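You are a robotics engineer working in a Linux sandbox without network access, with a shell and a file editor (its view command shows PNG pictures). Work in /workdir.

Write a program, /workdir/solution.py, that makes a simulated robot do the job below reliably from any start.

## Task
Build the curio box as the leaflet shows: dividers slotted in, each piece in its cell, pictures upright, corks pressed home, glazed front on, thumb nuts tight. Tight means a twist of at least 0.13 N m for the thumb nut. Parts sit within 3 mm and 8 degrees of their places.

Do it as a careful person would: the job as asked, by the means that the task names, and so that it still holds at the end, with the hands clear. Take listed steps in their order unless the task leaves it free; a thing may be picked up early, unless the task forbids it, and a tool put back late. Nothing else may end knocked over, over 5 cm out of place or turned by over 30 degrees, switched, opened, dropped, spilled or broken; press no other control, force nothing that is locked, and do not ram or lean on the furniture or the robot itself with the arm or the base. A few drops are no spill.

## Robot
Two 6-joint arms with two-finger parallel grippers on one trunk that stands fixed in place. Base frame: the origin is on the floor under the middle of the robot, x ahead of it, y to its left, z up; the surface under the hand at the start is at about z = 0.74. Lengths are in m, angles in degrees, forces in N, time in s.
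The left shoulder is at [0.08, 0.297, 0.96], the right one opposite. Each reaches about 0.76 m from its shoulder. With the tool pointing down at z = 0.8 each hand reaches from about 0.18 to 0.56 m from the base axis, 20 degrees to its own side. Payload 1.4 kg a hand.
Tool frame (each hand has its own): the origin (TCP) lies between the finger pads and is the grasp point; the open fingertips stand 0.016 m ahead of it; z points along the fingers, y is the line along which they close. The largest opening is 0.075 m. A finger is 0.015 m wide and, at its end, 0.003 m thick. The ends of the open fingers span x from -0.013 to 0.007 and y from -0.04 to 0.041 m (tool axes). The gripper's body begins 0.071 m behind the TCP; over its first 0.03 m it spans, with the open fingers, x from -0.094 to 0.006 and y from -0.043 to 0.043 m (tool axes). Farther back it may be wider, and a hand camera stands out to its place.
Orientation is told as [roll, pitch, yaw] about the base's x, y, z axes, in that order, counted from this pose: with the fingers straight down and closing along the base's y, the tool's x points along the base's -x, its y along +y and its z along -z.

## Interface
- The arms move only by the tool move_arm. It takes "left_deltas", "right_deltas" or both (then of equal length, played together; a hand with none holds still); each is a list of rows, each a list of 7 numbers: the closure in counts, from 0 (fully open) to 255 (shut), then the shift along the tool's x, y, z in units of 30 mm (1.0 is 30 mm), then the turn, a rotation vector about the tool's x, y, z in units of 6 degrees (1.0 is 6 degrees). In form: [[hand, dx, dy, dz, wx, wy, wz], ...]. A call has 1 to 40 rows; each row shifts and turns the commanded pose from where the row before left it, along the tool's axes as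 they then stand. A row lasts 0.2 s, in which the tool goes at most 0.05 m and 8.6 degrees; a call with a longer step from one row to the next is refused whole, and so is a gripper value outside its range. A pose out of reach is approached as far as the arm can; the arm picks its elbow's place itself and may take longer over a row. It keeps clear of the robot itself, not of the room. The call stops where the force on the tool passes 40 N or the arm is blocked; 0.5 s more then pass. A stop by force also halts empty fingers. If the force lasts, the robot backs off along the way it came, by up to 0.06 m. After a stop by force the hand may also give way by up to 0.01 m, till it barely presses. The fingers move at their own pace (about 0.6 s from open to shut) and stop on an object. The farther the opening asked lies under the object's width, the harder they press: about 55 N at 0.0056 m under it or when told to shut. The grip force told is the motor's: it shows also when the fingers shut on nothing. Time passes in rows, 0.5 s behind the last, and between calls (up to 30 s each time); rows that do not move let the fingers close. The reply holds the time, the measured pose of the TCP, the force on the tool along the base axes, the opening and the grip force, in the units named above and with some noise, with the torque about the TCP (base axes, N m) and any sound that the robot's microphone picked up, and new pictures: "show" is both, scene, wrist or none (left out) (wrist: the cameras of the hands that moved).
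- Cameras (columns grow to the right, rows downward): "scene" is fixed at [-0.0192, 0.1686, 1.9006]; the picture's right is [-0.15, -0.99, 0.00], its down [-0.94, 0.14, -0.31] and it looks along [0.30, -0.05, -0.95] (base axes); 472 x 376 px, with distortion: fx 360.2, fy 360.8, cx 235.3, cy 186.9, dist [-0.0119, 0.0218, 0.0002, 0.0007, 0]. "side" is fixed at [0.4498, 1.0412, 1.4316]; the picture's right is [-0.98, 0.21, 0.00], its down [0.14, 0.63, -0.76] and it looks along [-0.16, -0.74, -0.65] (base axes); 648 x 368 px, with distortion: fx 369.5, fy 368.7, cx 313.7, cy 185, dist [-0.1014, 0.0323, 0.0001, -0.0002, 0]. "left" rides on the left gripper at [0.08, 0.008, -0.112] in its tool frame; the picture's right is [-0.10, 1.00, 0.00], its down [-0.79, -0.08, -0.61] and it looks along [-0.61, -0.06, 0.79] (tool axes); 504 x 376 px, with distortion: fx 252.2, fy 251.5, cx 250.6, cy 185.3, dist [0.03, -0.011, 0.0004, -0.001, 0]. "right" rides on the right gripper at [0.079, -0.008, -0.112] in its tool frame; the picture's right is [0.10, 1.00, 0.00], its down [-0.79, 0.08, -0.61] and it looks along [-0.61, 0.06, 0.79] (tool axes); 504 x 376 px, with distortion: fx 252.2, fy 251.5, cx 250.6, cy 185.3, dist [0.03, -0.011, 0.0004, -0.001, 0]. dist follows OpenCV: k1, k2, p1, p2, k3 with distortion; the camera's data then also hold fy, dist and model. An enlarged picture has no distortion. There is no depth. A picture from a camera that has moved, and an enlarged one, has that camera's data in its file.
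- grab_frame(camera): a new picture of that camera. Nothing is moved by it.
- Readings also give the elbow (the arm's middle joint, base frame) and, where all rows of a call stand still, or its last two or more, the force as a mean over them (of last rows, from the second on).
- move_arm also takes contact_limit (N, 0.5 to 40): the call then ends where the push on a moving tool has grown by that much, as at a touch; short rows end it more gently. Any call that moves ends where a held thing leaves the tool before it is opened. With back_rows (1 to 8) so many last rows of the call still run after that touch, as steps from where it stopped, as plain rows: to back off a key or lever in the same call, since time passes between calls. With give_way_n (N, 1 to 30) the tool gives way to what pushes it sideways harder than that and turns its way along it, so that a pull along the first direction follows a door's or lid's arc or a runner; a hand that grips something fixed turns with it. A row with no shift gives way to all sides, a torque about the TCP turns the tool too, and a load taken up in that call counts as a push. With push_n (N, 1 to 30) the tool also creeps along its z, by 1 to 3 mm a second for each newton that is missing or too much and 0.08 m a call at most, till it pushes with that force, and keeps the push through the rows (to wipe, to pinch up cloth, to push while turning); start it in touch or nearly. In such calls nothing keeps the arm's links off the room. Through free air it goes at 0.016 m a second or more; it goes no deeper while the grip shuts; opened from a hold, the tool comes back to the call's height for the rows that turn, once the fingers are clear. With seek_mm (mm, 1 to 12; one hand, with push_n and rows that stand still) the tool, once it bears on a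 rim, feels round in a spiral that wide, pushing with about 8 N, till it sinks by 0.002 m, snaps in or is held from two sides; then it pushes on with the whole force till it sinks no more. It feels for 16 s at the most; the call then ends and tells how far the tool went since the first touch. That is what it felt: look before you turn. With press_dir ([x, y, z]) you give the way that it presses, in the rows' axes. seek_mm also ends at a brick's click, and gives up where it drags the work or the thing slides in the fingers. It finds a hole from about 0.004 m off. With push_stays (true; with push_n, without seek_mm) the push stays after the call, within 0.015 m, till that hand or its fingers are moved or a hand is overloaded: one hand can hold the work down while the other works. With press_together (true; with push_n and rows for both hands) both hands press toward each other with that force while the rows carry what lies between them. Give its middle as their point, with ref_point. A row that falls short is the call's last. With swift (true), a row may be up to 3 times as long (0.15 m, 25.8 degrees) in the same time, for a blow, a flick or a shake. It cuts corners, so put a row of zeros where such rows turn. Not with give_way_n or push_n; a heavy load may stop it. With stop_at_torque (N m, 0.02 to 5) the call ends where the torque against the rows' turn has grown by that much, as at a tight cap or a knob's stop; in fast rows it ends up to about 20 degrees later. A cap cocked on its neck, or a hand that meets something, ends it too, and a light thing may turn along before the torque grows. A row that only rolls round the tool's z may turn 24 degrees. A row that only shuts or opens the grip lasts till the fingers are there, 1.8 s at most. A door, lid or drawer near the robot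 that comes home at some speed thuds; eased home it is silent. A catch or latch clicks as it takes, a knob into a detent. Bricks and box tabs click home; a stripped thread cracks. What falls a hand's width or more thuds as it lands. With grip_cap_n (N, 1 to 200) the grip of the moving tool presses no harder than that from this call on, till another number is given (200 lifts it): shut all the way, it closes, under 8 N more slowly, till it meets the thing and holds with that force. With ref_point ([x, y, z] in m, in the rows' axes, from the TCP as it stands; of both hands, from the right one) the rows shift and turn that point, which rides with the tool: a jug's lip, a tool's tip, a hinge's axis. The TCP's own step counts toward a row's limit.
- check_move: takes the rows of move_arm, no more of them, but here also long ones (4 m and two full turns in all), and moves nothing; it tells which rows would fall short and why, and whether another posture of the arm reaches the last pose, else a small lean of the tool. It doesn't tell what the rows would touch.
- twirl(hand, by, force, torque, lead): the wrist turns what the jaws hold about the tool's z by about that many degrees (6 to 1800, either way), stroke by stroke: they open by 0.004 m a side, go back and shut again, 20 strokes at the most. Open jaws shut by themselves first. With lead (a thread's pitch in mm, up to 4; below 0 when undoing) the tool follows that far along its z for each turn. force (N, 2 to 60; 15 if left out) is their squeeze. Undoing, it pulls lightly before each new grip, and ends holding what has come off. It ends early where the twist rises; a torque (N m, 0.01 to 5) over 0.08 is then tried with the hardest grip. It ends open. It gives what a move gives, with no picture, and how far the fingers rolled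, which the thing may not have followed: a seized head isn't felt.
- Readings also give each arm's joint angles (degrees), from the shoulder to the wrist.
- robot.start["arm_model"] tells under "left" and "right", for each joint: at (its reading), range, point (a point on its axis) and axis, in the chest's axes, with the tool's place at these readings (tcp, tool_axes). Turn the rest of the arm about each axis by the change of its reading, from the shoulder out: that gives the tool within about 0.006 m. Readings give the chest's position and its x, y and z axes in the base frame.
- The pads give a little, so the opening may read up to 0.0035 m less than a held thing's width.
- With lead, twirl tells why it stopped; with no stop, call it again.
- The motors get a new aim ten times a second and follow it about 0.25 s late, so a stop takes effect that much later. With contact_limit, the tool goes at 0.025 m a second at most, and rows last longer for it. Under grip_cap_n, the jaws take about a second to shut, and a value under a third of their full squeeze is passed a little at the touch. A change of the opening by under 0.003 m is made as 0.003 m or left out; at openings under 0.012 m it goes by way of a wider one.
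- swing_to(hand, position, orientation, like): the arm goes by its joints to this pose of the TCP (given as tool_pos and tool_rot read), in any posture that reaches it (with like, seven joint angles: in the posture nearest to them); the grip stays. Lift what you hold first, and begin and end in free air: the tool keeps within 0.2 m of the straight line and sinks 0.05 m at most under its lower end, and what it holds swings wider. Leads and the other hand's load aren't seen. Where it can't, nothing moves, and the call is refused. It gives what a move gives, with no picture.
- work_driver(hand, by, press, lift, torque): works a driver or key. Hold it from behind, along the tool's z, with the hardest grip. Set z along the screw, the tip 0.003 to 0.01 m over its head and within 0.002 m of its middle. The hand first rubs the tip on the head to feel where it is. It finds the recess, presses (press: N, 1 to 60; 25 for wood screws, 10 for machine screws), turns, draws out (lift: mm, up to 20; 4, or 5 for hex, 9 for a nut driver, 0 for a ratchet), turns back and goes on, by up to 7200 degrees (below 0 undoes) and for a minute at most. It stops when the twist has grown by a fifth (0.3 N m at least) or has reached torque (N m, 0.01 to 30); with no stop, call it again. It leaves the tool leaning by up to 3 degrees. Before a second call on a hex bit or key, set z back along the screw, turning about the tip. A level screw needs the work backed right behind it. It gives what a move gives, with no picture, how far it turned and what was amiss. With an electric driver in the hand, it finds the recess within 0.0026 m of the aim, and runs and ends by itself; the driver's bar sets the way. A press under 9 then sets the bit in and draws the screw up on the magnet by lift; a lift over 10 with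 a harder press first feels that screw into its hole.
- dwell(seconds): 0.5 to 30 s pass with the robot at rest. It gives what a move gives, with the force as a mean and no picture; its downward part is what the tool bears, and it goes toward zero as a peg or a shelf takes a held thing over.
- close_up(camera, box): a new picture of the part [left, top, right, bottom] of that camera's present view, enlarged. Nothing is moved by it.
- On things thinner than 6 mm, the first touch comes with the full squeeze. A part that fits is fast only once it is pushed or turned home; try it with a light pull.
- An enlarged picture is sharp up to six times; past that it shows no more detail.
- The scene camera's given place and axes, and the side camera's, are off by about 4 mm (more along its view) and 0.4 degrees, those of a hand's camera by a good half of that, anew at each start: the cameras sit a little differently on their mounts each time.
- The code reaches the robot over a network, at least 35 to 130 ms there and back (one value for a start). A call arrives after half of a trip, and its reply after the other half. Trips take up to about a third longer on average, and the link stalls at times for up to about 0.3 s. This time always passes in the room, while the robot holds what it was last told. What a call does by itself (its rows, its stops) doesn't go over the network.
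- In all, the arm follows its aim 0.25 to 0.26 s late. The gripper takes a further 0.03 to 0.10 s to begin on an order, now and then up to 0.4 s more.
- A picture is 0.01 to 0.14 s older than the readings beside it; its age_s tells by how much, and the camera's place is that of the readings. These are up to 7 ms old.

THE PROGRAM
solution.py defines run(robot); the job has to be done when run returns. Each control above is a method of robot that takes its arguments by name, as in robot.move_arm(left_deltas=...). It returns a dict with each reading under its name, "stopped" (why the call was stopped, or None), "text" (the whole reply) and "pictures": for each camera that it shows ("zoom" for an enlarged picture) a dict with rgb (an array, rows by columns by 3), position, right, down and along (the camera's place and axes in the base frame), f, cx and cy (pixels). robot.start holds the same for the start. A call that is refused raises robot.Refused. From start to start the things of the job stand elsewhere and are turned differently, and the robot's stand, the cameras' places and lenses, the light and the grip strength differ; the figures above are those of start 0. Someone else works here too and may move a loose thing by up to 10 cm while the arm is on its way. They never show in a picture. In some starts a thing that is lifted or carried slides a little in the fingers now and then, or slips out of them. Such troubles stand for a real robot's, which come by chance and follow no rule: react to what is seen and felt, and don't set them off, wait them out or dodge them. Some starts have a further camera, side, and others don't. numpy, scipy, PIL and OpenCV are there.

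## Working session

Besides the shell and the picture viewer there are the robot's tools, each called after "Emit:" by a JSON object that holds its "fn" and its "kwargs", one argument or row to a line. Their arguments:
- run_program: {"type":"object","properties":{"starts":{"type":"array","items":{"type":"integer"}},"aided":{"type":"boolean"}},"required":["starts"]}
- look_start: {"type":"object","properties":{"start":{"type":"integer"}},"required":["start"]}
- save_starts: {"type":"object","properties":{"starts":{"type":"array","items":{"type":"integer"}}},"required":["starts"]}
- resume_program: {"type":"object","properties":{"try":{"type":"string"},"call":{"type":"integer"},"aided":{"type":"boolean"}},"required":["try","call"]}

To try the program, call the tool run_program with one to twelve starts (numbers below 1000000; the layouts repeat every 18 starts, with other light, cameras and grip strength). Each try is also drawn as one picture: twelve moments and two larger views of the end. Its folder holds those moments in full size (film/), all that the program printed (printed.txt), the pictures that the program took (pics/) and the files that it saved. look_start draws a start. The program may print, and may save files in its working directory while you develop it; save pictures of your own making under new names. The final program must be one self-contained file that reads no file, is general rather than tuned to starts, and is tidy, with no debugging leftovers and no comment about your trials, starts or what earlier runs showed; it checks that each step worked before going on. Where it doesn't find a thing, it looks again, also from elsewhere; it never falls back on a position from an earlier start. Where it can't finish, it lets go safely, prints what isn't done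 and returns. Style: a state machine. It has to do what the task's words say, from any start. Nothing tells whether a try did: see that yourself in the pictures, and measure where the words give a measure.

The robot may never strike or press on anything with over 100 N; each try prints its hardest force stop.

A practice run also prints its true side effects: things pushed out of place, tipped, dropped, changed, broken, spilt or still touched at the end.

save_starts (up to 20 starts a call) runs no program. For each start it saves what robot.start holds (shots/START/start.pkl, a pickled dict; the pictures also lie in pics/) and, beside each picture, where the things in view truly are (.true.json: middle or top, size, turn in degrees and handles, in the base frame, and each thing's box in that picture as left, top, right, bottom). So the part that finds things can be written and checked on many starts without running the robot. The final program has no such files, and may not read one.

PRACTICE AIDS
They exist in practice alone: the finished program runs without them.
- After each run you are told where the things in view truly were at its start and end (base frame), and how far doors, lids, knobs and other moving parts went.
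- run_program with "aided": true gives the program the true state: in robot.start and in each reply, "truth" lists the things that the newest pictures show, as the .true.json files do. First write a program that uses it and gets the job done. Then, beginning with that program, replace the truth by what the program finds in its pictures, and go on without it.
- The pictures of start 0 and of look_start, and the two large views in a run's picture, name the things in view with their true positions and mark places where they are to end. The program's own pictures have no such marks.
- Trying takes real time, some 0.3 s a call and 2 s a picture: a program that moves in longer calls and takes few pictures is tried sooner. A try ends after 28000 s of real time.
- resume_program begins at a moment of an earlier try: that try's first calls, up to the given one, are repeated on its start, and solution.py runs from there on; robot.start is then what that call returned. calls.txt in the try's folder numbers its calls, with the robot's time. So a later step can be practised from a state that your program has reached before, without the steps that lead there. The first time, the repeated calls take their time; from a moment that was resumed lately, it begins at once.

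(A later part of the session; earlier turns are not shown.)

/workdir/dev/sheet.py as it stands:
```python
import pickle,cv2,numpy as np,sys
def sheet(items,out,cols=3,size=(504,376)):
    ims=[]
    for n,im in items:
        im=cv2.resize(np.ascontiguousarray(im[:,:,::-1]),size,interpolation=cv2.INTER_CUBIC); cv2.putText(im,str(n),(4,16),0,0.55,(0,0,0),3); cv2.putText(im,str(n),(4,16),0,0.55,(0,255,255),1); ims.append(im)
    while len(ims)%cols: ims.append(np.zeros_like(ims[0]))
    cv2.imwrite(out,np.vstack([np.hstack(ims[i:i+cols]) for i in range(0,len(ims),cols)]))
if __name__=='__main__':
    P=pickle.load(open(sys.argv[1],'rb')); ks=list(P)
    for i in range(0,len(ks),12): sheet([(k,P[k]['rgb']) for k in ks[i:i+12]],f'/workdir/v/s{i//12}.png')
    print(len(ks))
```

```bash
cd /workdir && grep -E "^(74[0-9]|75[0-4]|77[0-7]) " runs/054_start2004/moves.txt; sed -n 748,756p runs/054_start2004/calls.txt | cut -c1-300; grep -l "robot's body" runs/*/log.txt; cat src/p3_models.py | sed -n 1,113p | grep -n -e PLATE -e PALM -e WRIST -e CAMERA; grep -n -A22 "^def forward" src/p1_geometry.py; grep -n "JOINT_LOW\|JOINT_HIGH\|SHOULDER" src/p1_geometry.py
```

```text
748 l 1 c105 200 p [110.3 583.9 257.2] lag [-0.2 0.2 2.5] q [-80.0 5.2 0.0 94.3 71.8 90.0 -0.1] F [0.8 -0.9 -0.5] w 44.1 0.1
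749 l 29 c105  p [213.1 -158.5 80.6] lag [1.7 1.1 -3.1] q [72.3 50.2 0.0 68.5 47.2 89.5 -10.6] F [-0.2 -0.4 0.6] w 44.1 0.1
752 l 2 c105  p [214.2 -158.4 69.3] lag [1.4 1.7 -7.6] q [72.1 51.4 0.0 68.9 45.9 89.4 -10.5] F [1.5 -2.7 1.4] w 44.1 0.0
753 l 2 c105  p [214.7 -157.0 110.1] lag [-0.4 -0.8 9.3] q [72.1 49.6 0.0 62.6 54.8 89.4 -10.6] F [0.0 1.0 -1.7] w 44.1 0.2
754 l 27 c105  p [110.6 585.7 259.3] lag [-0.5 -1.6 0.4] q [-79.9 5.0 0.0 94.1 71.5 90.1 -0.2] F [0.3 2.4 0.3] w 44.1 0.1
771 l 1 c105 200 p [110.0 584.5 259.3] lag [0.1 -0.4 0.4] q [-79.9 5.0 0.0 94.1 71.9 90.2 -0.2] F [0.0 -1.2 -0.6] w 44.1 0.0
772 l 29 c105  p [214.3 -158.1 81.8] lag [0.5 0.7 -4.3] q [72.2 50.2 0.0 68.2 47.6 89.5 -10.9] F [0.2 0.5 0.1] w 44.1 0.0
775 l 2 c105  p [214.6 -158.3 73.1] lag [0.3 1.5 -12.3] q [72.1 50.8 0.0 69.0 46.1 89.3 -10.7] F [0.4 -0.4 1.9] w 44.1 0.1
776 l 2 c105  p [215.0 -155.7 112.8] lag [-0.3 -2.0 10.4] q [72.0 49.1 0.0 62.9 54.9 89.3 -10.8] F [-2.5 5.5 -1.7] w 44.1 0.0
777 l 27 c105  p [108.1 586.6 259.8] lag [2.0 -2.5 -0.1] q [-80.4 4.9 0.0 94.1 71.5 90.1 -0.4] F [-0.2 1.5 0.4] w 44.1 0.0
748 795.4 s move_arm
749 802.0 s move_arm
750 802.1 s grab_frame
751 802.3 s close_up
752 803.3 s move_arm
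753 804.4 s move_arm
754 810.5 s move_arm
755 811.3 s swing_to
756 811.4 s grab_frame
runs/035_start6/log.txt
runs/036_start1/log.txt
runs/036_start13/log.txt
runs/036_start6/log.txt
runs/054_start2004/log.txt
89:PALM = block_hull((-97, 9), (-48, 48), (-101, -64))
90:WRIST = block_hull((-90, -10), (-35, 35), (-200, -101))
91:CAMERA = block_hull((68, 106), (-24, 24), (-142, -102), step=8 * MM)
109:PLATE = (on_table(0, 0), [block_hull((-120, 168), (-445, 445), (100, 123))])
152:def forward(side, q):
153-    """The TCP's pose and the places of the joints."""
154-    R = rot_z(q[0])
155-    places = [SHOULDER[side]]
156-    for link, pitch in zip(LINKS, (0, q[1], q[2] - np.pi / 2, q[3])):
157-        R = R @ rot_y(pitch)
158-        places.append(places[-1] + R @ link)
159-    R = R @ rot_z(-q[4]) @ rot_x(q[5]) @ FLANGE
160-    return frame(R, places[-1] + R @ WRIST_TO_TCP), np.array(places)
161-
162-
163-def inverse(side, T):
164-    """Joint angles for a TCP pose; beyond the reach, the elbow's angle falls under its limit."""
165-    wrist = apply(T, -WRIST_TO_TCP) - SHOULDER[side]
166-    azimuth = np.arctan2(wrist[1], wrist[0])
167-    M = rot_z(-azimuth) @ T[:3, :3] @ FLANGE.T
168-    swing, pitch = -np.arcsin(np.clip(M[1, 0], -1, 1)), np.arctan2(-M[2, 0], M[0, 0])
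169-    rest = (rot_y(pitch) @ rot_z(-swing)).T @ M
170-    out = np.hypot(wrist[0], wrist[1]) - LINKS[0, 0] - LINKS[3, 0] * np.cos(pitch)
171-    high = wrist[2] + LINKS[3, 0] * np.sin(pitch)
172-    upper, fore, span = LINKS[1, 2], norm(LINKS[2]), np.hypot(out, high)
173-    inner = np.arccos(np.clip((upper**2 + span**2 - fore**2) / (2 * upper * span), -1, 1))
174-    bend = np.arccos(np.clip((span**2 - upper**2 - fore**2) / (2 * upper * fore), -1, 1))
135:SHOULDER = {"left": np.array([0.06, 0.3, 0.96]), "right": np.array([0.06, -0.3, 0.96])}
140:JOINT_LOW = np.array([-140, -88, 14, -88, -88, -118]) * DEG
141:JOINT_HIGH = np.array([140, 118, 175, 88, 88, 118]) * DEG
155:    places = [SHOULDER[side]]
165:    wrist = apply(T, -WRIST_TO_TCP) - SHOULDER[side]
```

View /workdir/runs/054_start2004/film.png

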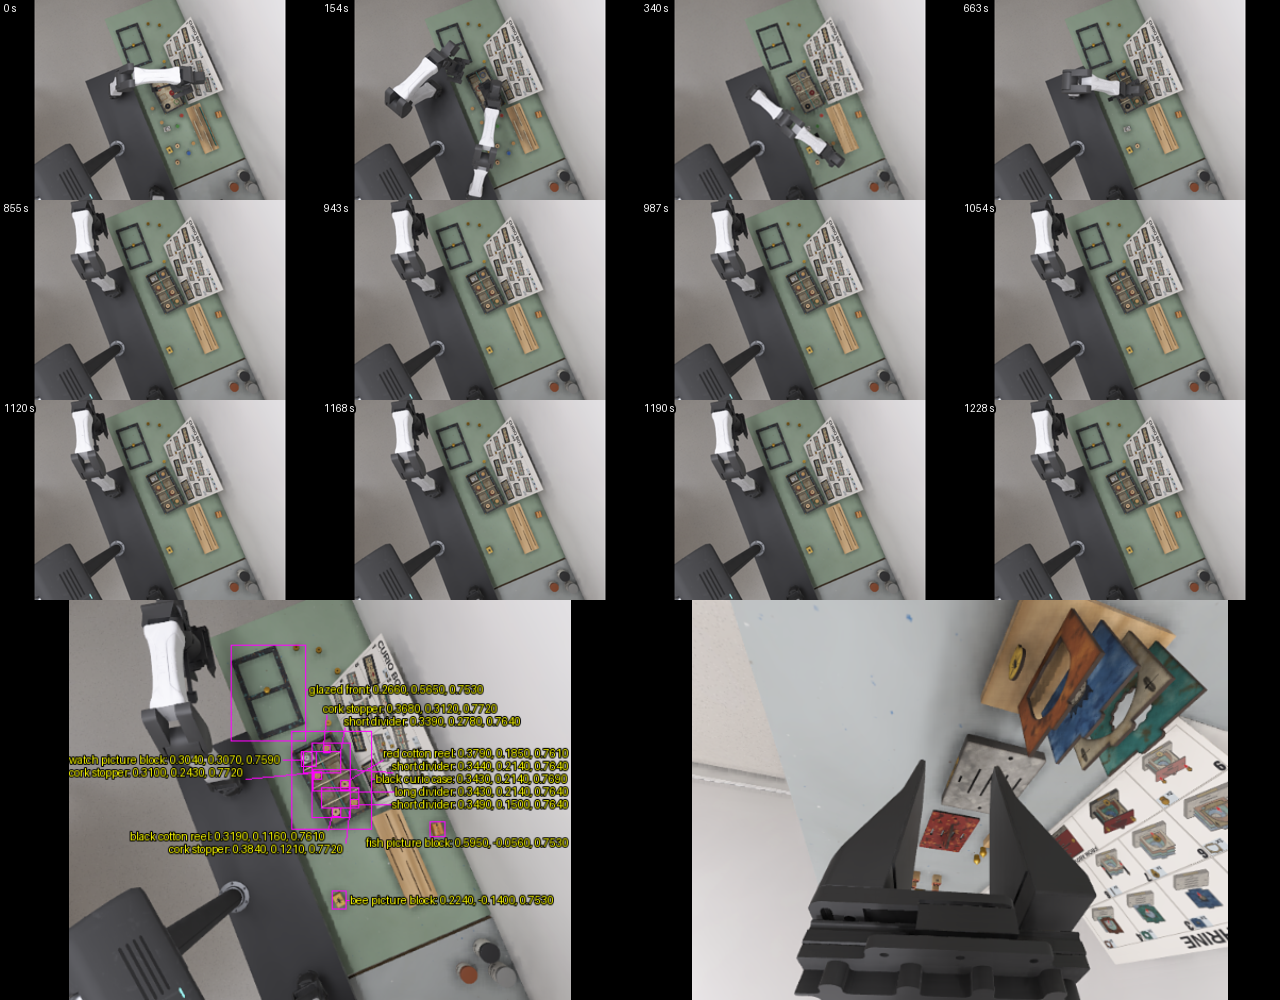

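```bash
cd /workdir && grep -v -e kept -e "head pan" runs/054_start2007/log.txt | awk '/^calibrated/{f=1} f' | head -90 | cut -c1-330
```

```text
calibrated [7.0 1.1 0.0 | 0.0 0.0 -0.1] [-7.7 -4.2 1.9 -17.9 -30.5 -16.3 0.5 0.4 4.9 -5.0 0.7 1.7 1.4 -4.7 -3.3 1.9 2.5 1.4 -1.5 0.7] [-0.0 3.8 4.6 16.7 3.3 -19.3 0.5 0.5 6.4 4.6 2.8 5.1 -9.2 -12.1 -1.4 -0.8 0.0 -0.3 -0.2 0.0]
== choose long divider call 46 t 87 cpu 8 mem 233
  route [667.1 -312.3] None
  shift (6.41 [-0.0 -0.0 0.0 | 0.0 0.0 -40.0] -7.00)
== approach short divider call 47 t 87 cpu 13 mem 233
  rack (0.84) 256 [2.5 0.4 0.0 | 0.0 -0.0 0.1] home [2.5 0.4 0.0 | 0.0 -0.0 0.1]
  hover 1.00 43 [0.0 -0.4 0.0 | 0.0 0.0 -0.2]
== shift short divider call 50 t 98 cpu 13 mem 233
  at grip [0.3 0.5 -0.7 | -0.2 0.2 -0.1] [-6.0 0.8 -0.6]
  shut 2.00 52.00 [0.4 1.1 -1.1 | -0.2 -0.1 0.1] [2.0 -1.1 1.7]
  rack truth (([671.0 -317.0 23.0] 0) ([626.0 -242.0 23.0] 0) ([648.0 -401.0 23.0] 0) ([602.0 -326.0 23.0] 7))
  shifted [-0.6 -3.4 -2.9 | 0.8 -0.4 0.2] [-8.1 -1.1 2.5] 2.30 (([667.0 -336.0 22.0] 0) ([678.0 -251.0 22.0] 0) ([597.0 -388.0 22.0] 0) ([607.0 -301.0 25.0] 7))
  rack (0.77) 313 [1.6 -0.4 0.0 | 0.0 -0.0 1.4] home [3.5 2.2 0.0 | 0.0 -0.0 -38.8]
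  rack truth (([667.0 -337.0 22.0] 0) ([678.0 -252.0 22.0] 0) ([596.0 -388.0 22.0] 0) ([609.0 -302.0 22.0] 0))
== choose short divider call 65 t 114 cpu 14 mem 233
  route [665.3 -337.6] (9.41 insert right 48.00 40.42 -4.00 [478.6 42.6])
== approach long divider call 66 t 114 cpu 14 mem 233
  rack (0.64) 420 [-1.8 -1.3 0.0 | -0.0 -0.0 0.1] home [1.3 2.3 0.0 | -0.0 -0.0 -38.7]
  hover 0.92 129 [-0.1 0.1 0.2 | -0.0 -0.0 -0.1]
== grip long divider call 69 t 117 cpu 14 mem 233
  at grip [1.0 0.4 0.5 | -0.2 -0.0 -0.1] [-1.6 0.6 -0.1]
  shut 2.00 52.30 [2.8 1.2 2.5 | 0.1 -0.2 0.1] [-3.0 1.1 -0.7]
  rack (0.71) 210 [-0.9 -0.4 0.0 | -0.0 0.0 -0.4] home [0.4 2.5 0.0 | -0.0 0.0 -39.1]
== insert long divider call 77 t 125 cpu 14 mem 233
TROUBLE long divider the hand's camera doesn't show the case where it was
== recover long divider call 79 t 130 cpu 15 mem 233
find_case 0.85 0.94 [-1.0 1.4 -0.0 | -0.0 0.0 -0.4] [-9.8 -41.2 -0.0 | -0.0 0.0 4.6]
== insert long divider call 82 t 136 cpu 16 mem 233
  over [-6.8 14.6 2.6 | -1.7 0.0 -0.9] (0.68 448)
helper 30 0.79
  large 0.40 333 [1.8 0.3 -2.1 | 0.2 -0.3 0.1]
  look [13.2 60.7 93.9 | 9.3 -0.5 -3.7] (0.83 709) [2.2 -0.7 1.9]
  large 0.41 263 [-3.3 -2.2 -16.6 | -1.9 -2.1 -0.4]
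  look [13.5 56.6 101.0 | 10.0 5.2 -2.2] (0.84 699) [4.2 -2.6 3.5]
    TEXT 94 stopped in row 8 (right hand): the arm was blocked; the commanded pose is now the measured one
TROUBLE long divider the right arm stopped: stopped in row 8 (right hand): the arm was blocked; the commanded pose is now the measured one
== recover long divider call 94 t 156 cpu 18 mem 233
  in step True [-0.4 0.5 1.8 | 0.3 0.3 -0.0]
find_case 0.85 0.94 [0.7 -1.0 0.0 | 0.0 0.0 0.0] [-3.3 -23.8 0.0 | 0.0 0.0 6.0]
== insert long divider call 100 t 168 cpu 19 mem 233
  over [-4.8 9.4 3.8 | -1.8 -0.6 -1.1] (0.79 439)
helper 13 0.49
  large 0.31 464 [18.5 2.6 22.8 | -0.8 9.7 0.1]
  look [13.5 57.1 95.2 | 9.3 -0.3 -4.9] (0.89 674) [1.8 -1.5 0.8]
  large 0.42 455 [15.8 1.0 30.6 | -0.6 10.4 0.1]
  look [-4.0 64.1 46.7 | 10.9 -8.0 -5.6] (0.89 675) [3.6 0.7 3.0]
    TEXT 112 heard: thud, thud
  large 0.84 280 [-19.7 1.3 -19.4 | 0.2 12.6 0.2]
  look [11.4 -37.9 54.5 | -7.4 -8.6 2.0] (0.15 482) [-1.0 -0.9 2.9]
  large 0.86 242 [3.7 -1.5 1.7 | -0.5 0.1 0.1]
  look [-0.7 -14.1 32.3 | -4.2 0.5 0.6] (0.13 526) [-0.6 0.6 5.2]
  large 0.88 245 [-0.5 -0.2 0.1 | 0.1 -0.2 -0.2]
  look [1.5 -7.5 33.4 | -1.6 0.8 0.0] (0.17 419) [-0.9 -1.4 2.1]
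  large 0.87 247 [0.6 0.0 0.2 | -0.1 -0.0 -0.0]
  look [1.8 -4.9 33.4 | -1.3 0.4 0.0] (0.21 440) [0.8 0.5 1.2]
  large 0.87 334 [-0.7 0.4 0.6 | 0.5 1.0 0.2]
  look [2.7 -3.1 36.4 | -1.0 -0.5 -0.8] (0.21 532) [-4.0 -1.1 1.5]
  large 0.88 332 [-0.2 -0.1 -2.3 | -0.2 -0.4 0.1]
  look [2.8 -1.7 40.0 | -0.5 1.3 -0.2] (0.14 523) [-0.2 0.3 0.0]
  large 0.77 329 [-0.5 0.1 1.2 | -0.6 -1.0 -0.5]
  look [-1.2 -1.6 41.6 | -0.2 2.1 0.7] (0.14 476) [-0.7 -1.4 0.8]
  large 0.88 246 [2.2 -0.7 -1.5 | -0.1 0.3 0.3]
  look [2.1 1.2 33.5 | -0.4 1.2 -0.1] (0.19 345) [-0.3 0.2 -1.2]
  large 0.94 245 [-2.4 0.3 1.5 | 0.3 0.5 -0.1]
  look [-1.1 2.0 34.2 | 0.3 1.0 -0.4] (0.15 517) [-0.5 -2.0 3.7]
  large 0.90 242 [1.1 -0.0 -0.8 | -0.3 1.2 0.1]
  look [0.4 2.5 33.0 | 0.8 1.0 0.7] (0.15 517) [-3.4 -0.8 3.9]
  large 0.94 241 [-1.3 0.1 1.4 | 0.4 1.6 -0.1]
  look [-3.0 3.9 33.6 | 1.6 0.7 0.0] (0.22 440) [-0.6 -2.0 2.6]
  large 0.92 242 [-0.5 0.0 0.5 | 0.1 2.2 -0.0]
  look [-3.0 3.0 33.4 | 1.4 0.3 0.6] (0.22 415) [-4.0 -1.7 3.5]
  large 0.90 244 [0.6 -0.2 -1.0 | -0.2 -0.2 -0.0]
  look [2.3 -0.7 37.7 | -0.5 1.1 -0.1] (0.18 410) [-2.7 -1.6 0.5]
  large 0.90 248 [2.9 0.2 -1.2 | -0.6 -0.5 0.3]
  look [2.1 1.5 39.6 | -0.0 2.0 0.3] (0.22 412) [-0.4 -0.1 -2.8]
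  large 0.75 305 [-1.3 -0.5 0.7 | 0.7 0.4 -0.3]
  look [-1.3 0.1 44.0 | 0.2 0.6 -0.3] (0.23 371) [-1.4 -1.9 1.8]
  large 0.84 259 [-1.1 0.3 0.6 | -0.1 -0.0 0.0]
  look [-0.9 0.7 43.1 | -0.1 1.3 -0.1] (0.23 421) [0.1 -0.3 2.1]
  large 0.88 253 [-0.0 0.1 0.3 | -0.0 0.1 0.0]
  look [-0.4 0.6 42.3 | -0.1 1.3 -0.1] (0.22 400) [-1.2 -1.0 0.7]
  large 0.91 243 [-0.0 0.1 0.3 | 0.0 0.1 0.0]
  look [-0.5 0.5 34.7 | -0.1 1.2 -0.1] (0.14 464) [-1.5 -1.0 1.7]
  large 0.91 243 [-0.4 0.1 0.6 | 0.0 0.5 0.1]
  look [-1.8 3.2 35.3 | 0.6 1.4 0.0] (0.25 373) [-1.1 -1.1 2.4]
  large 0.91 240 [1.1 -0.1 -0.1 | -0.0 0.7 0.0]
  look [-0.9 4.4 35.0 | 1.2 1.7 0.4] (0.21 493) [1.0 0.8 1.9]
  large 0.94 239 [-0.7 -0.0 -0.6 | 0.0 0.1 -0.1]
  look [-2.4 4.1 36.2 | 2.0 2.1 0.8] (0.22 467) [-2.7 -1.1 1.8]
  large 0.94 238 [-0.3 0.0 0.9 | 0.1 1.1 -0.0]
```

View /workdir/runs/054_start2007/film.png

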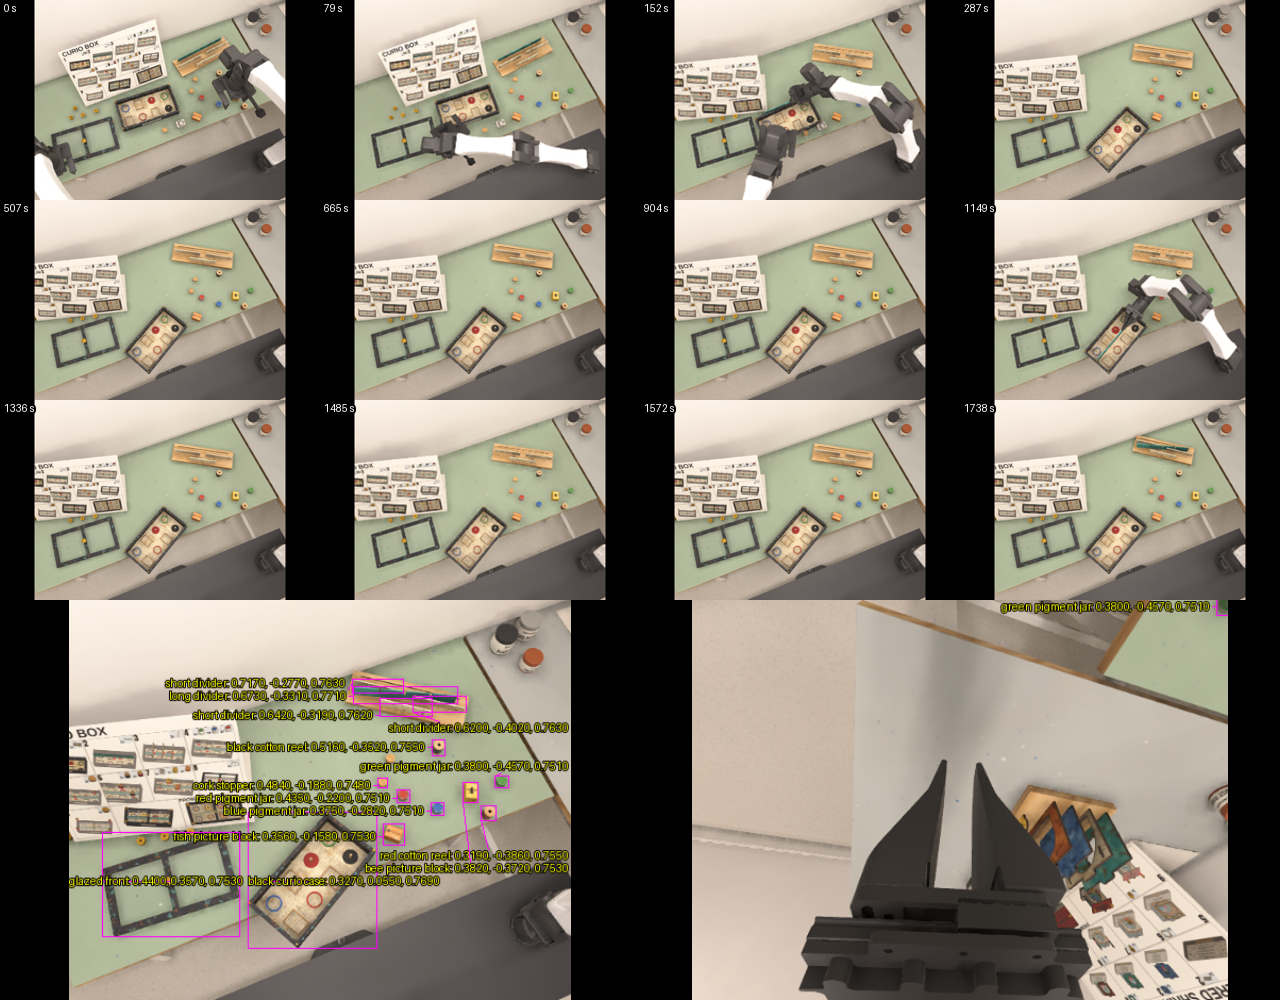

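```bash
cd /workdir && head -8 runs/054_start2007/log.txt | cut -c1-250; grep -h "^leaflet" runs/05*_start*/log.txt | sort | uniq -c | head -30; awk '$1>=69 && $1<=100' runs/054_start2007/moves.txt; ls runs/054_start2007/k | head -30
```

```text
== survey long divider call 0 t 0 cpu 0 mem 106
find_case 0.85 0.95 [-1.0 2.2 -6.1 | -0.0 0.0 -0.5] [-1.0 2.2 -6.1 | -0.0 0.0 -0.5]
leaflet [117.3 57.1]
assign 15 () [0.8 0.8 0.9]
== calibrate long divider call 13 t 6 cpu 4 mem 233
  view 0 0.93 664 [-1.5 0.7 3.4 | 1.6 1.4 0.4]
    surprise 0.48
  fingers 0.67 [2.9 4.0 -1.1 | -0.0 -0.0 0.0]
      1 leaflet ((0.42 186 [481.3 50.8]) (0.73 186 [484.3 169.3]) (0.73 186 [484.3 169.3]))
      1 leaflet ((0.44 97 [582.0 -31.2]) (0.58 133 [588.6 114.6]) (1.00 133 [590.1 159.5]))
      1 leaflet ((0.50 183 [656.0 78.4]) (0.64 148 [652.8 224.1]) (1.00 95 [652.8 224.3]))
      1 leaflet ((0.51 186 [655.9 78.5]) (0.65 148 [652.8 224.1]) (1.00 95 [652.8 224.3]))
      1 leaflet ((0.52 178 [545.6 25.0]) (0.75 178 [545.0 132.3]) (0.75 178 [545.0 132.3]))
      1 leaflet ((0.58 201 [488.8 83.5]) (0.80 148 [491.5 208.3]) (0.80 148 [491.5 208.3]))
      1 leaflet ((0.58 201 [488.8 83.5]) (0.81 148 [491.5 208.4]) (0.81 148 [491.5 208.4]))
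      1 leaflet ((0.59 133 [588.2 -18.6]) (0.55 133 [588.2 122.6]) (1.00 186 [588.5 189.4]))
      1 leaflet ((0.59 148 [600.3 170.8]) (0.88 201 [597.6 271.5]) (0.88 201 [597.6 271.5]))
      2 leaflet ((0.59 155 [456.5 31.8]) (1.00 133 [455.9 139.0]) (1.00 133 [455.9 139.0]))
      1 leaflet ((0.68 133 [446.4 172.7]) (0.91 149 [445.9 280.0]) (0.94 143 [445.9 280.1]))
      1 leaflet ((0.68 133 [446.4 172.7]) (0.92 147 [445.9 280.0]) (0.99 135 [445.9 280.1]))
      1 leaflet ((0.68 133 [503.2 78.8]) (1.00 186 [503.2 188.9]) (1.00 186 [503.2 188.9]))
      1 leaflet ((0.68 133 [541.0 28.9]) (0.84 186 [540.9 139.0]) (0.84 184 [540.9 139.0]))
      1 leaflet ((0.70 133 [541.0 29.0]) (0.84 186 [540.9 139.0]) (0.83 180 [540.9 139.0]))
      1 leaflet ((0.71 133 [597.7 35.2]) (1.00 159 [597.5 145.3]) (1.00 159 [597.5 145.3]))
      1 leaflet ((0.72 133 [598.5 -8.9]) (1.00 186 [596.3 100.0]) (1.00 186 [596.3 100.0]))
      1 leaflet ((0.73 153 [628.1 68.9]) (0.68 201 [592.4 231.3]) (0.61 148 [582.7 260.9]))
      1 leaflet ((0.73 186 [579.3 104.7]) (1.00 186 [580.1 216.1]) (1.00 186 [580.1 216.1]))
      1 leaflet ((0.79 186 [590.9 -10.0]) (1.00 170 [588.6 56.7]) (0.73 133 [589.1 78.4]))
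      1 leaflet ((0.80 133 [443.1 184.3]) (1.00 94 [442.7 296.0]) (1.00 94 [442.7 296.0]))
      1 leaflet ((0.80 183 [547.3 2.9]) (1.00 186 [545.5 113.3]) (1.00 186 [545.5 113.4]))
      1 leaflet ((0.82 186 [590.9 -10.0]) (1.00 175 [588.7 56.7]) (0.72 133 [589.1 78.6]))
      1 leaflet [100.7 44.3]
      1 leaflet [100.9 70.8]
      1 leaflet [103.5 164.2]
      1 leaflet [103.9 48.0]
      1 leaflet [106.3 124.2]
      1 leaflet [109.4 147.5]
      1 leaflet [113.0 108.7]
70 r 2 c194  p [645.3 -374.8 73.1] lag [1.1 2.0 -1.9] q [-16.0 70.8 0.0 38.0 50.3 44.7 -67.7] F [2.2 -0.5 1.4] w 18.0 0.0
71 r 1 c194  p [644.9 -374.1 70.5] lag [2.0 2.3 -1.8] q [-16.0 71.1 0.0 38.1 50.1 44.4 -67.4] F [-6.6 1.7 1.0] w 18.0 0.0
72 r 4 c194  p [647.9 -372.2 45.0] lag [-0.0 1.3 -3.9] q [-15.8 72.9 0.0 40.5 45.2 44.4 -67.1] F [1.1 -0.1 0.5] w 18.0 0.1
73 r 1 c194  p [646.2 -371.7 42.4] lag [0.1 -0.1 -3.0] q [-15.8 73.2 0.0 40.4 45.7 44.5 -67.7] F [7.0 -3.5 -0.8] w 18.0 0.2
74 r 1 c194  p [645.5 -373.4 41.8] lag [0.6 0.3 -1.9] q [-15.9 73.2 0.0 40.4 45.7 44.5 -67.8] F [-1.6 0.6 -0.1] w 18.0 0.0
75 r 1 c255 200 p [645.1 -372.8 39.1] lag [1.0 -0.3 0.8] q [-15.9 72.6 0.0 42.4 43.9 44.5 -67.2] F [-3.0 1.1 -0.7] w 2.0 52.3
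76 r 7 c255  p [644.7 -373.3 97.5] lag [1.4 -0.4 2.6] q [-15.9 69.8 0.0 34.6 54.8 44.5 -67.2] F [-5.2 1.5 -1.1] w 2.0 51.9
78 r 19 c255  p [525.8 -11.4 140.7] lag [-47.8 14.4 -20.0] q [24.4 39.1 0.0 85.2 16.9 54.0 -49.6] F [3.6 -4.1 2.3] w 2.0 51.9
80 r 28 c255  p [109.4 -582.8 258.7] lag [0.7 -1.3 1.0] q [-80.1 4.8 0.0 94.4 72.0 89.9 -0.2] F [-0.9 2.5 -0.9] w 2.0 51.7
83 r 27 c255  p [476.4 10.3 138.3] lag [-36.0 4.6 -17.6] q [28.4 34.5 0.0 92.8 16.2 52.2 -51.7] F [2.2 -0.7 1.9] w 2.0 52.2
85 l 1 c0  p [109.3 584.1 260.0] lag [0.8 0.0 -0.3] q [-80.1 5.0 0.0 93.9 72.1 90.0 -0.1] F [-0.2 0.2 -0.6] w 75.1 0.0
86 l 17 c0  p [293.6 136.1 221.0] lag [-1.1 0.8 -0.7] q [35.1 -19.1 0.0 128.7 35.7 91.1 3.6] F [0.0 -0.9 0.0] w 75.1 0.0
90 r 8 c255  p [466.3 19.1 129.0] lag [-43.4 0.1 -32.1] q [29.2 33.5 0.0 99.7 5.8 50.2 -49.6] F [4.2 -2.6 3.5] w 2.0 52.5
94 r 8 c255  p [456.8 47.2 113.1] lag [-89.4 -21.0 -64.9] q [32.7 36.1 0.0 100.9 -0.9 51.7 -48.2] F [0.6 0.0 0.3] w 2.0 52.3
95 l 17 c0  p [112.0 584.3 260.9] lag [-1.9 -0.2 -1.2] q [-79.4 4.8 0.0 94.0 71.9 90.5 0.6] F [1.4 2.1 -1.2] w 75.1 0.0
96 r 2 c255  p [450.2 43.7 151.5] lag [6.7 2.7 11.8] q [32.6 31.9 0.0 96.2 10.9 50.9 -48.2] F [-0.9 -1.0 -1.7] w 2.0 52.5
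97 r 27 c255  p [114.5 -584.6 275.6] lag [-4.4 0.5 -15.9] q [-77.6 6.0 0.0 89.4 76.0 93.1 1.3] F [-0.4 1.3 -1.1] w 2.0 52.1
0079_sight.jpg
0079_sight.pkl
0089_large.jpg
0089_large.pkl
0093_large.jpg
0093_large.pkl
0107_large.jpg
0107_large.pkl
0111_large.jpg
0111_large.pkl
0113_sight.jpg
0113_sight.pkl
0114_sight.jpg
0114_sight.pkl
0117_sight.jpg
0117_sight.pkl
0118_sight.jpg
0118_sight.pkl
0121_sight.jpg
0121_sight.pkl
0122_sight.jpg
0122_sight.pkl
0125_sight.jpg
0125_sight.pkl
0126_sight.jpg
0126_sight.pkl
0129_sight.jpg
0129_sight.pkl
0130_sight.jpg
0130_sight.pkl
```

```bash
cd /workdir/dev && ls ../runs/054_start2007/film ../runs/054_start2007/pics | head -60; sed -n 76,96p ../runs/054_start2007/calls.txt; cat show.py
```

```text
../runs/054_start2007/film:
00_0s.png
01_79s.png
02_152s.png
03_287s.png
04_507s.png
05_665s.png
06_904s.png
07_1149s.png
08_1336s.png
09_1485s.png
10_1572s.png
11_1738s.png

../runs/054_start2007/pics:
000_left.json
000_left.png
000_right.json
000_right.png
000_scene.json
000_scene.png
000_side.json
000_side.png
004_scene.json
004_scene.png
005_zoom.json
005_zoom.png
006_zoom.json
006_zoom.png
007_zoom.json
007_zoom.png
008_zoom.json
008_zoom.png
009_zoom.json
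009_zoom.png
010_zoom.json
010_zoom.png
011_zoom.json
011_zoom.png
012_zoom.json
012_zoom.png
013_zoom.json
013_zoom.png
014_zoom.json
014_zoom.png
018_left.json
018_left.png
022_left.json
022_left.png
025_left.json
025_left.png
027_left.json
027_left.png
030_left.json
030_left.png
033_left.json
033_left.png
036_left.json
036_left.png
041_right.json
76 125.3 s move_arm
77 125.3 s grab_frame
78 129.9 s move_arm
79 129.9 s grab_frame
80 136.5 s move_arm
81 136.5 s grab_frame
82 137.3 s close_up
83 143.4 s move_arm
84 143.5 s grab_frame
85 144.8 s move_arm
86 148.8 s move_arm
87 148.8 s grab_frame
88 148.9 s grab_frame
89 149.2 s close_up
90 152.1 s move_arm
91 152.1 s grab_frame
92 152.3 s grab_frame
93 152.5 s close_up
94 156.1 s move_arm
95 160.1 s move_arm
96 161.1 s move_arm
import sys,glob,cv2,os; sys.path.insert(0,'/workdir/dev')
from sheet import sheet
run=sys.argv[1]; items=[]
for pat in sys.argv[2:]:
    fs=sorted(glob.glob(f'/workdir/runs/{run}/k/{pat}*.jpg')) or sorted(glob.glob(f'/workdir/runs/{run}/{pat}'))
    items+=[(os.path.basename(f)[:-4],cv2.imread(f)[...,::-1]) for f in fs]
print(len(items)); sheet(items[:12],'/workdir/v/a.png',cols=min(3,len(items)) if len(items)!=4 else 2)
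```

```bash
cd /workdir/dev && ls ../runs/054_start2007/pics | grep -E "^0(7|8|9)" | grep png; python3 show.py 054_start2007 pics/000_side.png 'pics/07[89]*.png' 'pics/08[0-9]*.png' 'film/02*'
```

```text
075_right.png
080_right.png
081_right.png
082_scene.png
085_right.png
094_right.png
097_right.png
099_scene.png
6
```

View /workdir/v/a.png

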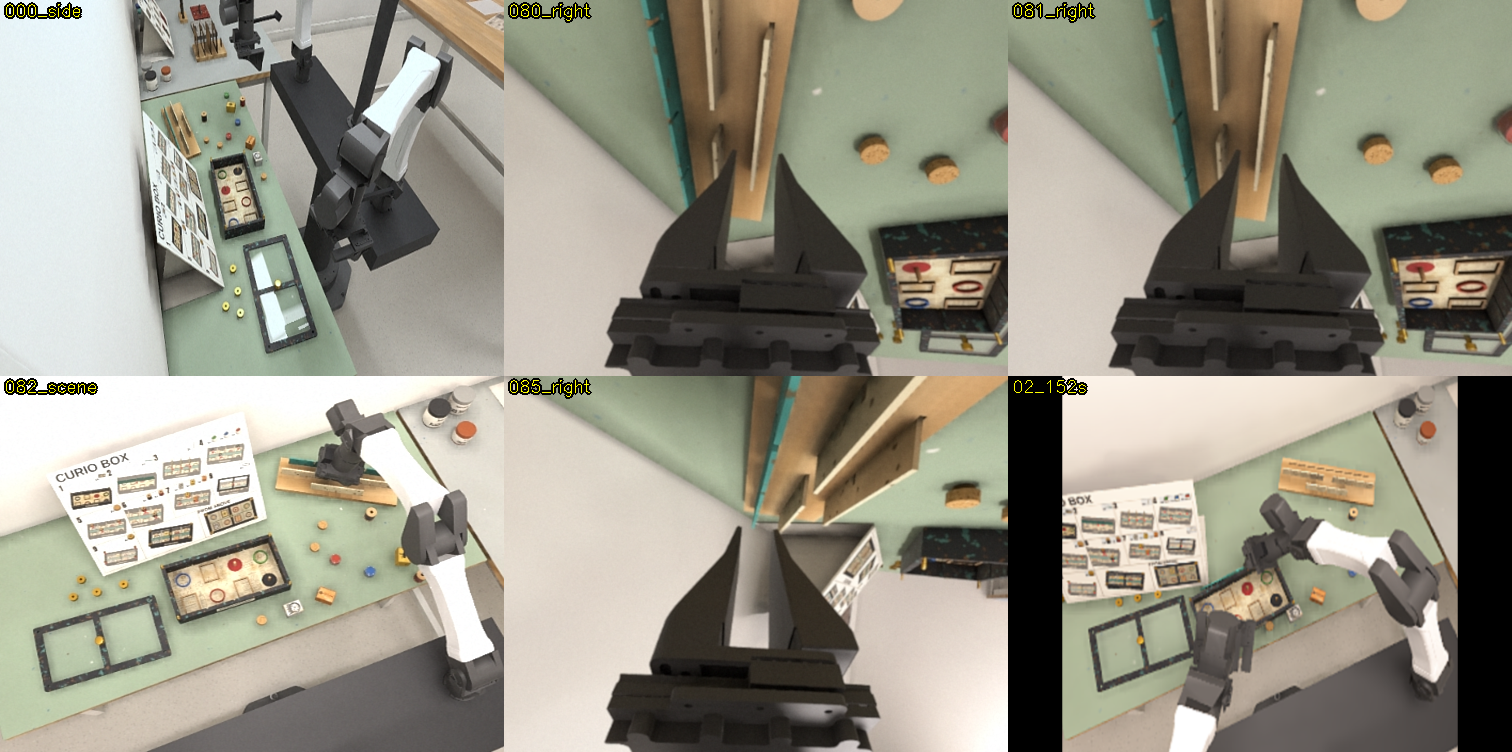

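```bash
cd /workdir/dev && ls ../runs/054_start2007/pics | grep -E "^(09|10|11)" | grep png; python3 show.py 054_start2007 'pics/09[4-9]*.png' 'pics/10[0-9]*.png'
```

```text
094_right.png
097_right.png
099_scene.png
1001_right.png
1003_right.png
1006_right.png
1008_right.png
100_zoom.png
1010_right.png
1013_right.png
1015_right.png
1017_right.png
1019_right.png
1021_right.png
1023_right.png
1027_scene.png
1028_zoom.png
102_right.png
1030_right.png
1031_right.png
1033_right.png
1035_right.png
1037_right.png
1039_right.png
1041_right.png
1043_right.png
1045_right.png
1047_right.png
1049_right.png
1052_right.png
1054_right.png
1056_right.png
1058_right.png
1060_right.png
1062_right.png
1065_right.png
1067_right.png
1069_right.png
106_right.png
1071_right.png
1073_right.png
1075_right.png
1077_right.png
107_left.png
1080_right.png
1082_right.png
1084_right.png
1088_scene.png
1089_zoom.png
108_zoom.png
1091_right.png
1092_right.png
1094_right.png
1096_right.png
1098_right.png
1100_right.png
1102_right.png
1104_right.png
1106_right.png
1108_right.png
110_right.png
1110_right.png
1112_right.png
1114_right.png
1117_right.png
1119_right.png
111_left.png
1121_right.png
1123_right.png
1125_right.png
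1127_right.png
1129_right.png
112_zoom.png
1131_right.png
1133_right.png
1135_right.png
1137_right.png
1140_right.png
1142_right.png
1145_right.png
1147_right.png
1149_right.png
1151_right.png
1153_right.png
1155_right.png
1157_right.png
1161_scene.png
1162_zoom.png
1164_right.png
1165_right.png
1167_right.png
1169_right.png
1171_right.png
1173_right.png
1175_right.png
1177_right.png
1179_right.png
1181_right.png
1183_right.png
1185_right.png
1187_right.png
1189_right.png
1192_right.png
1194_right.png
1196_right.png
1198_right.png
55
```

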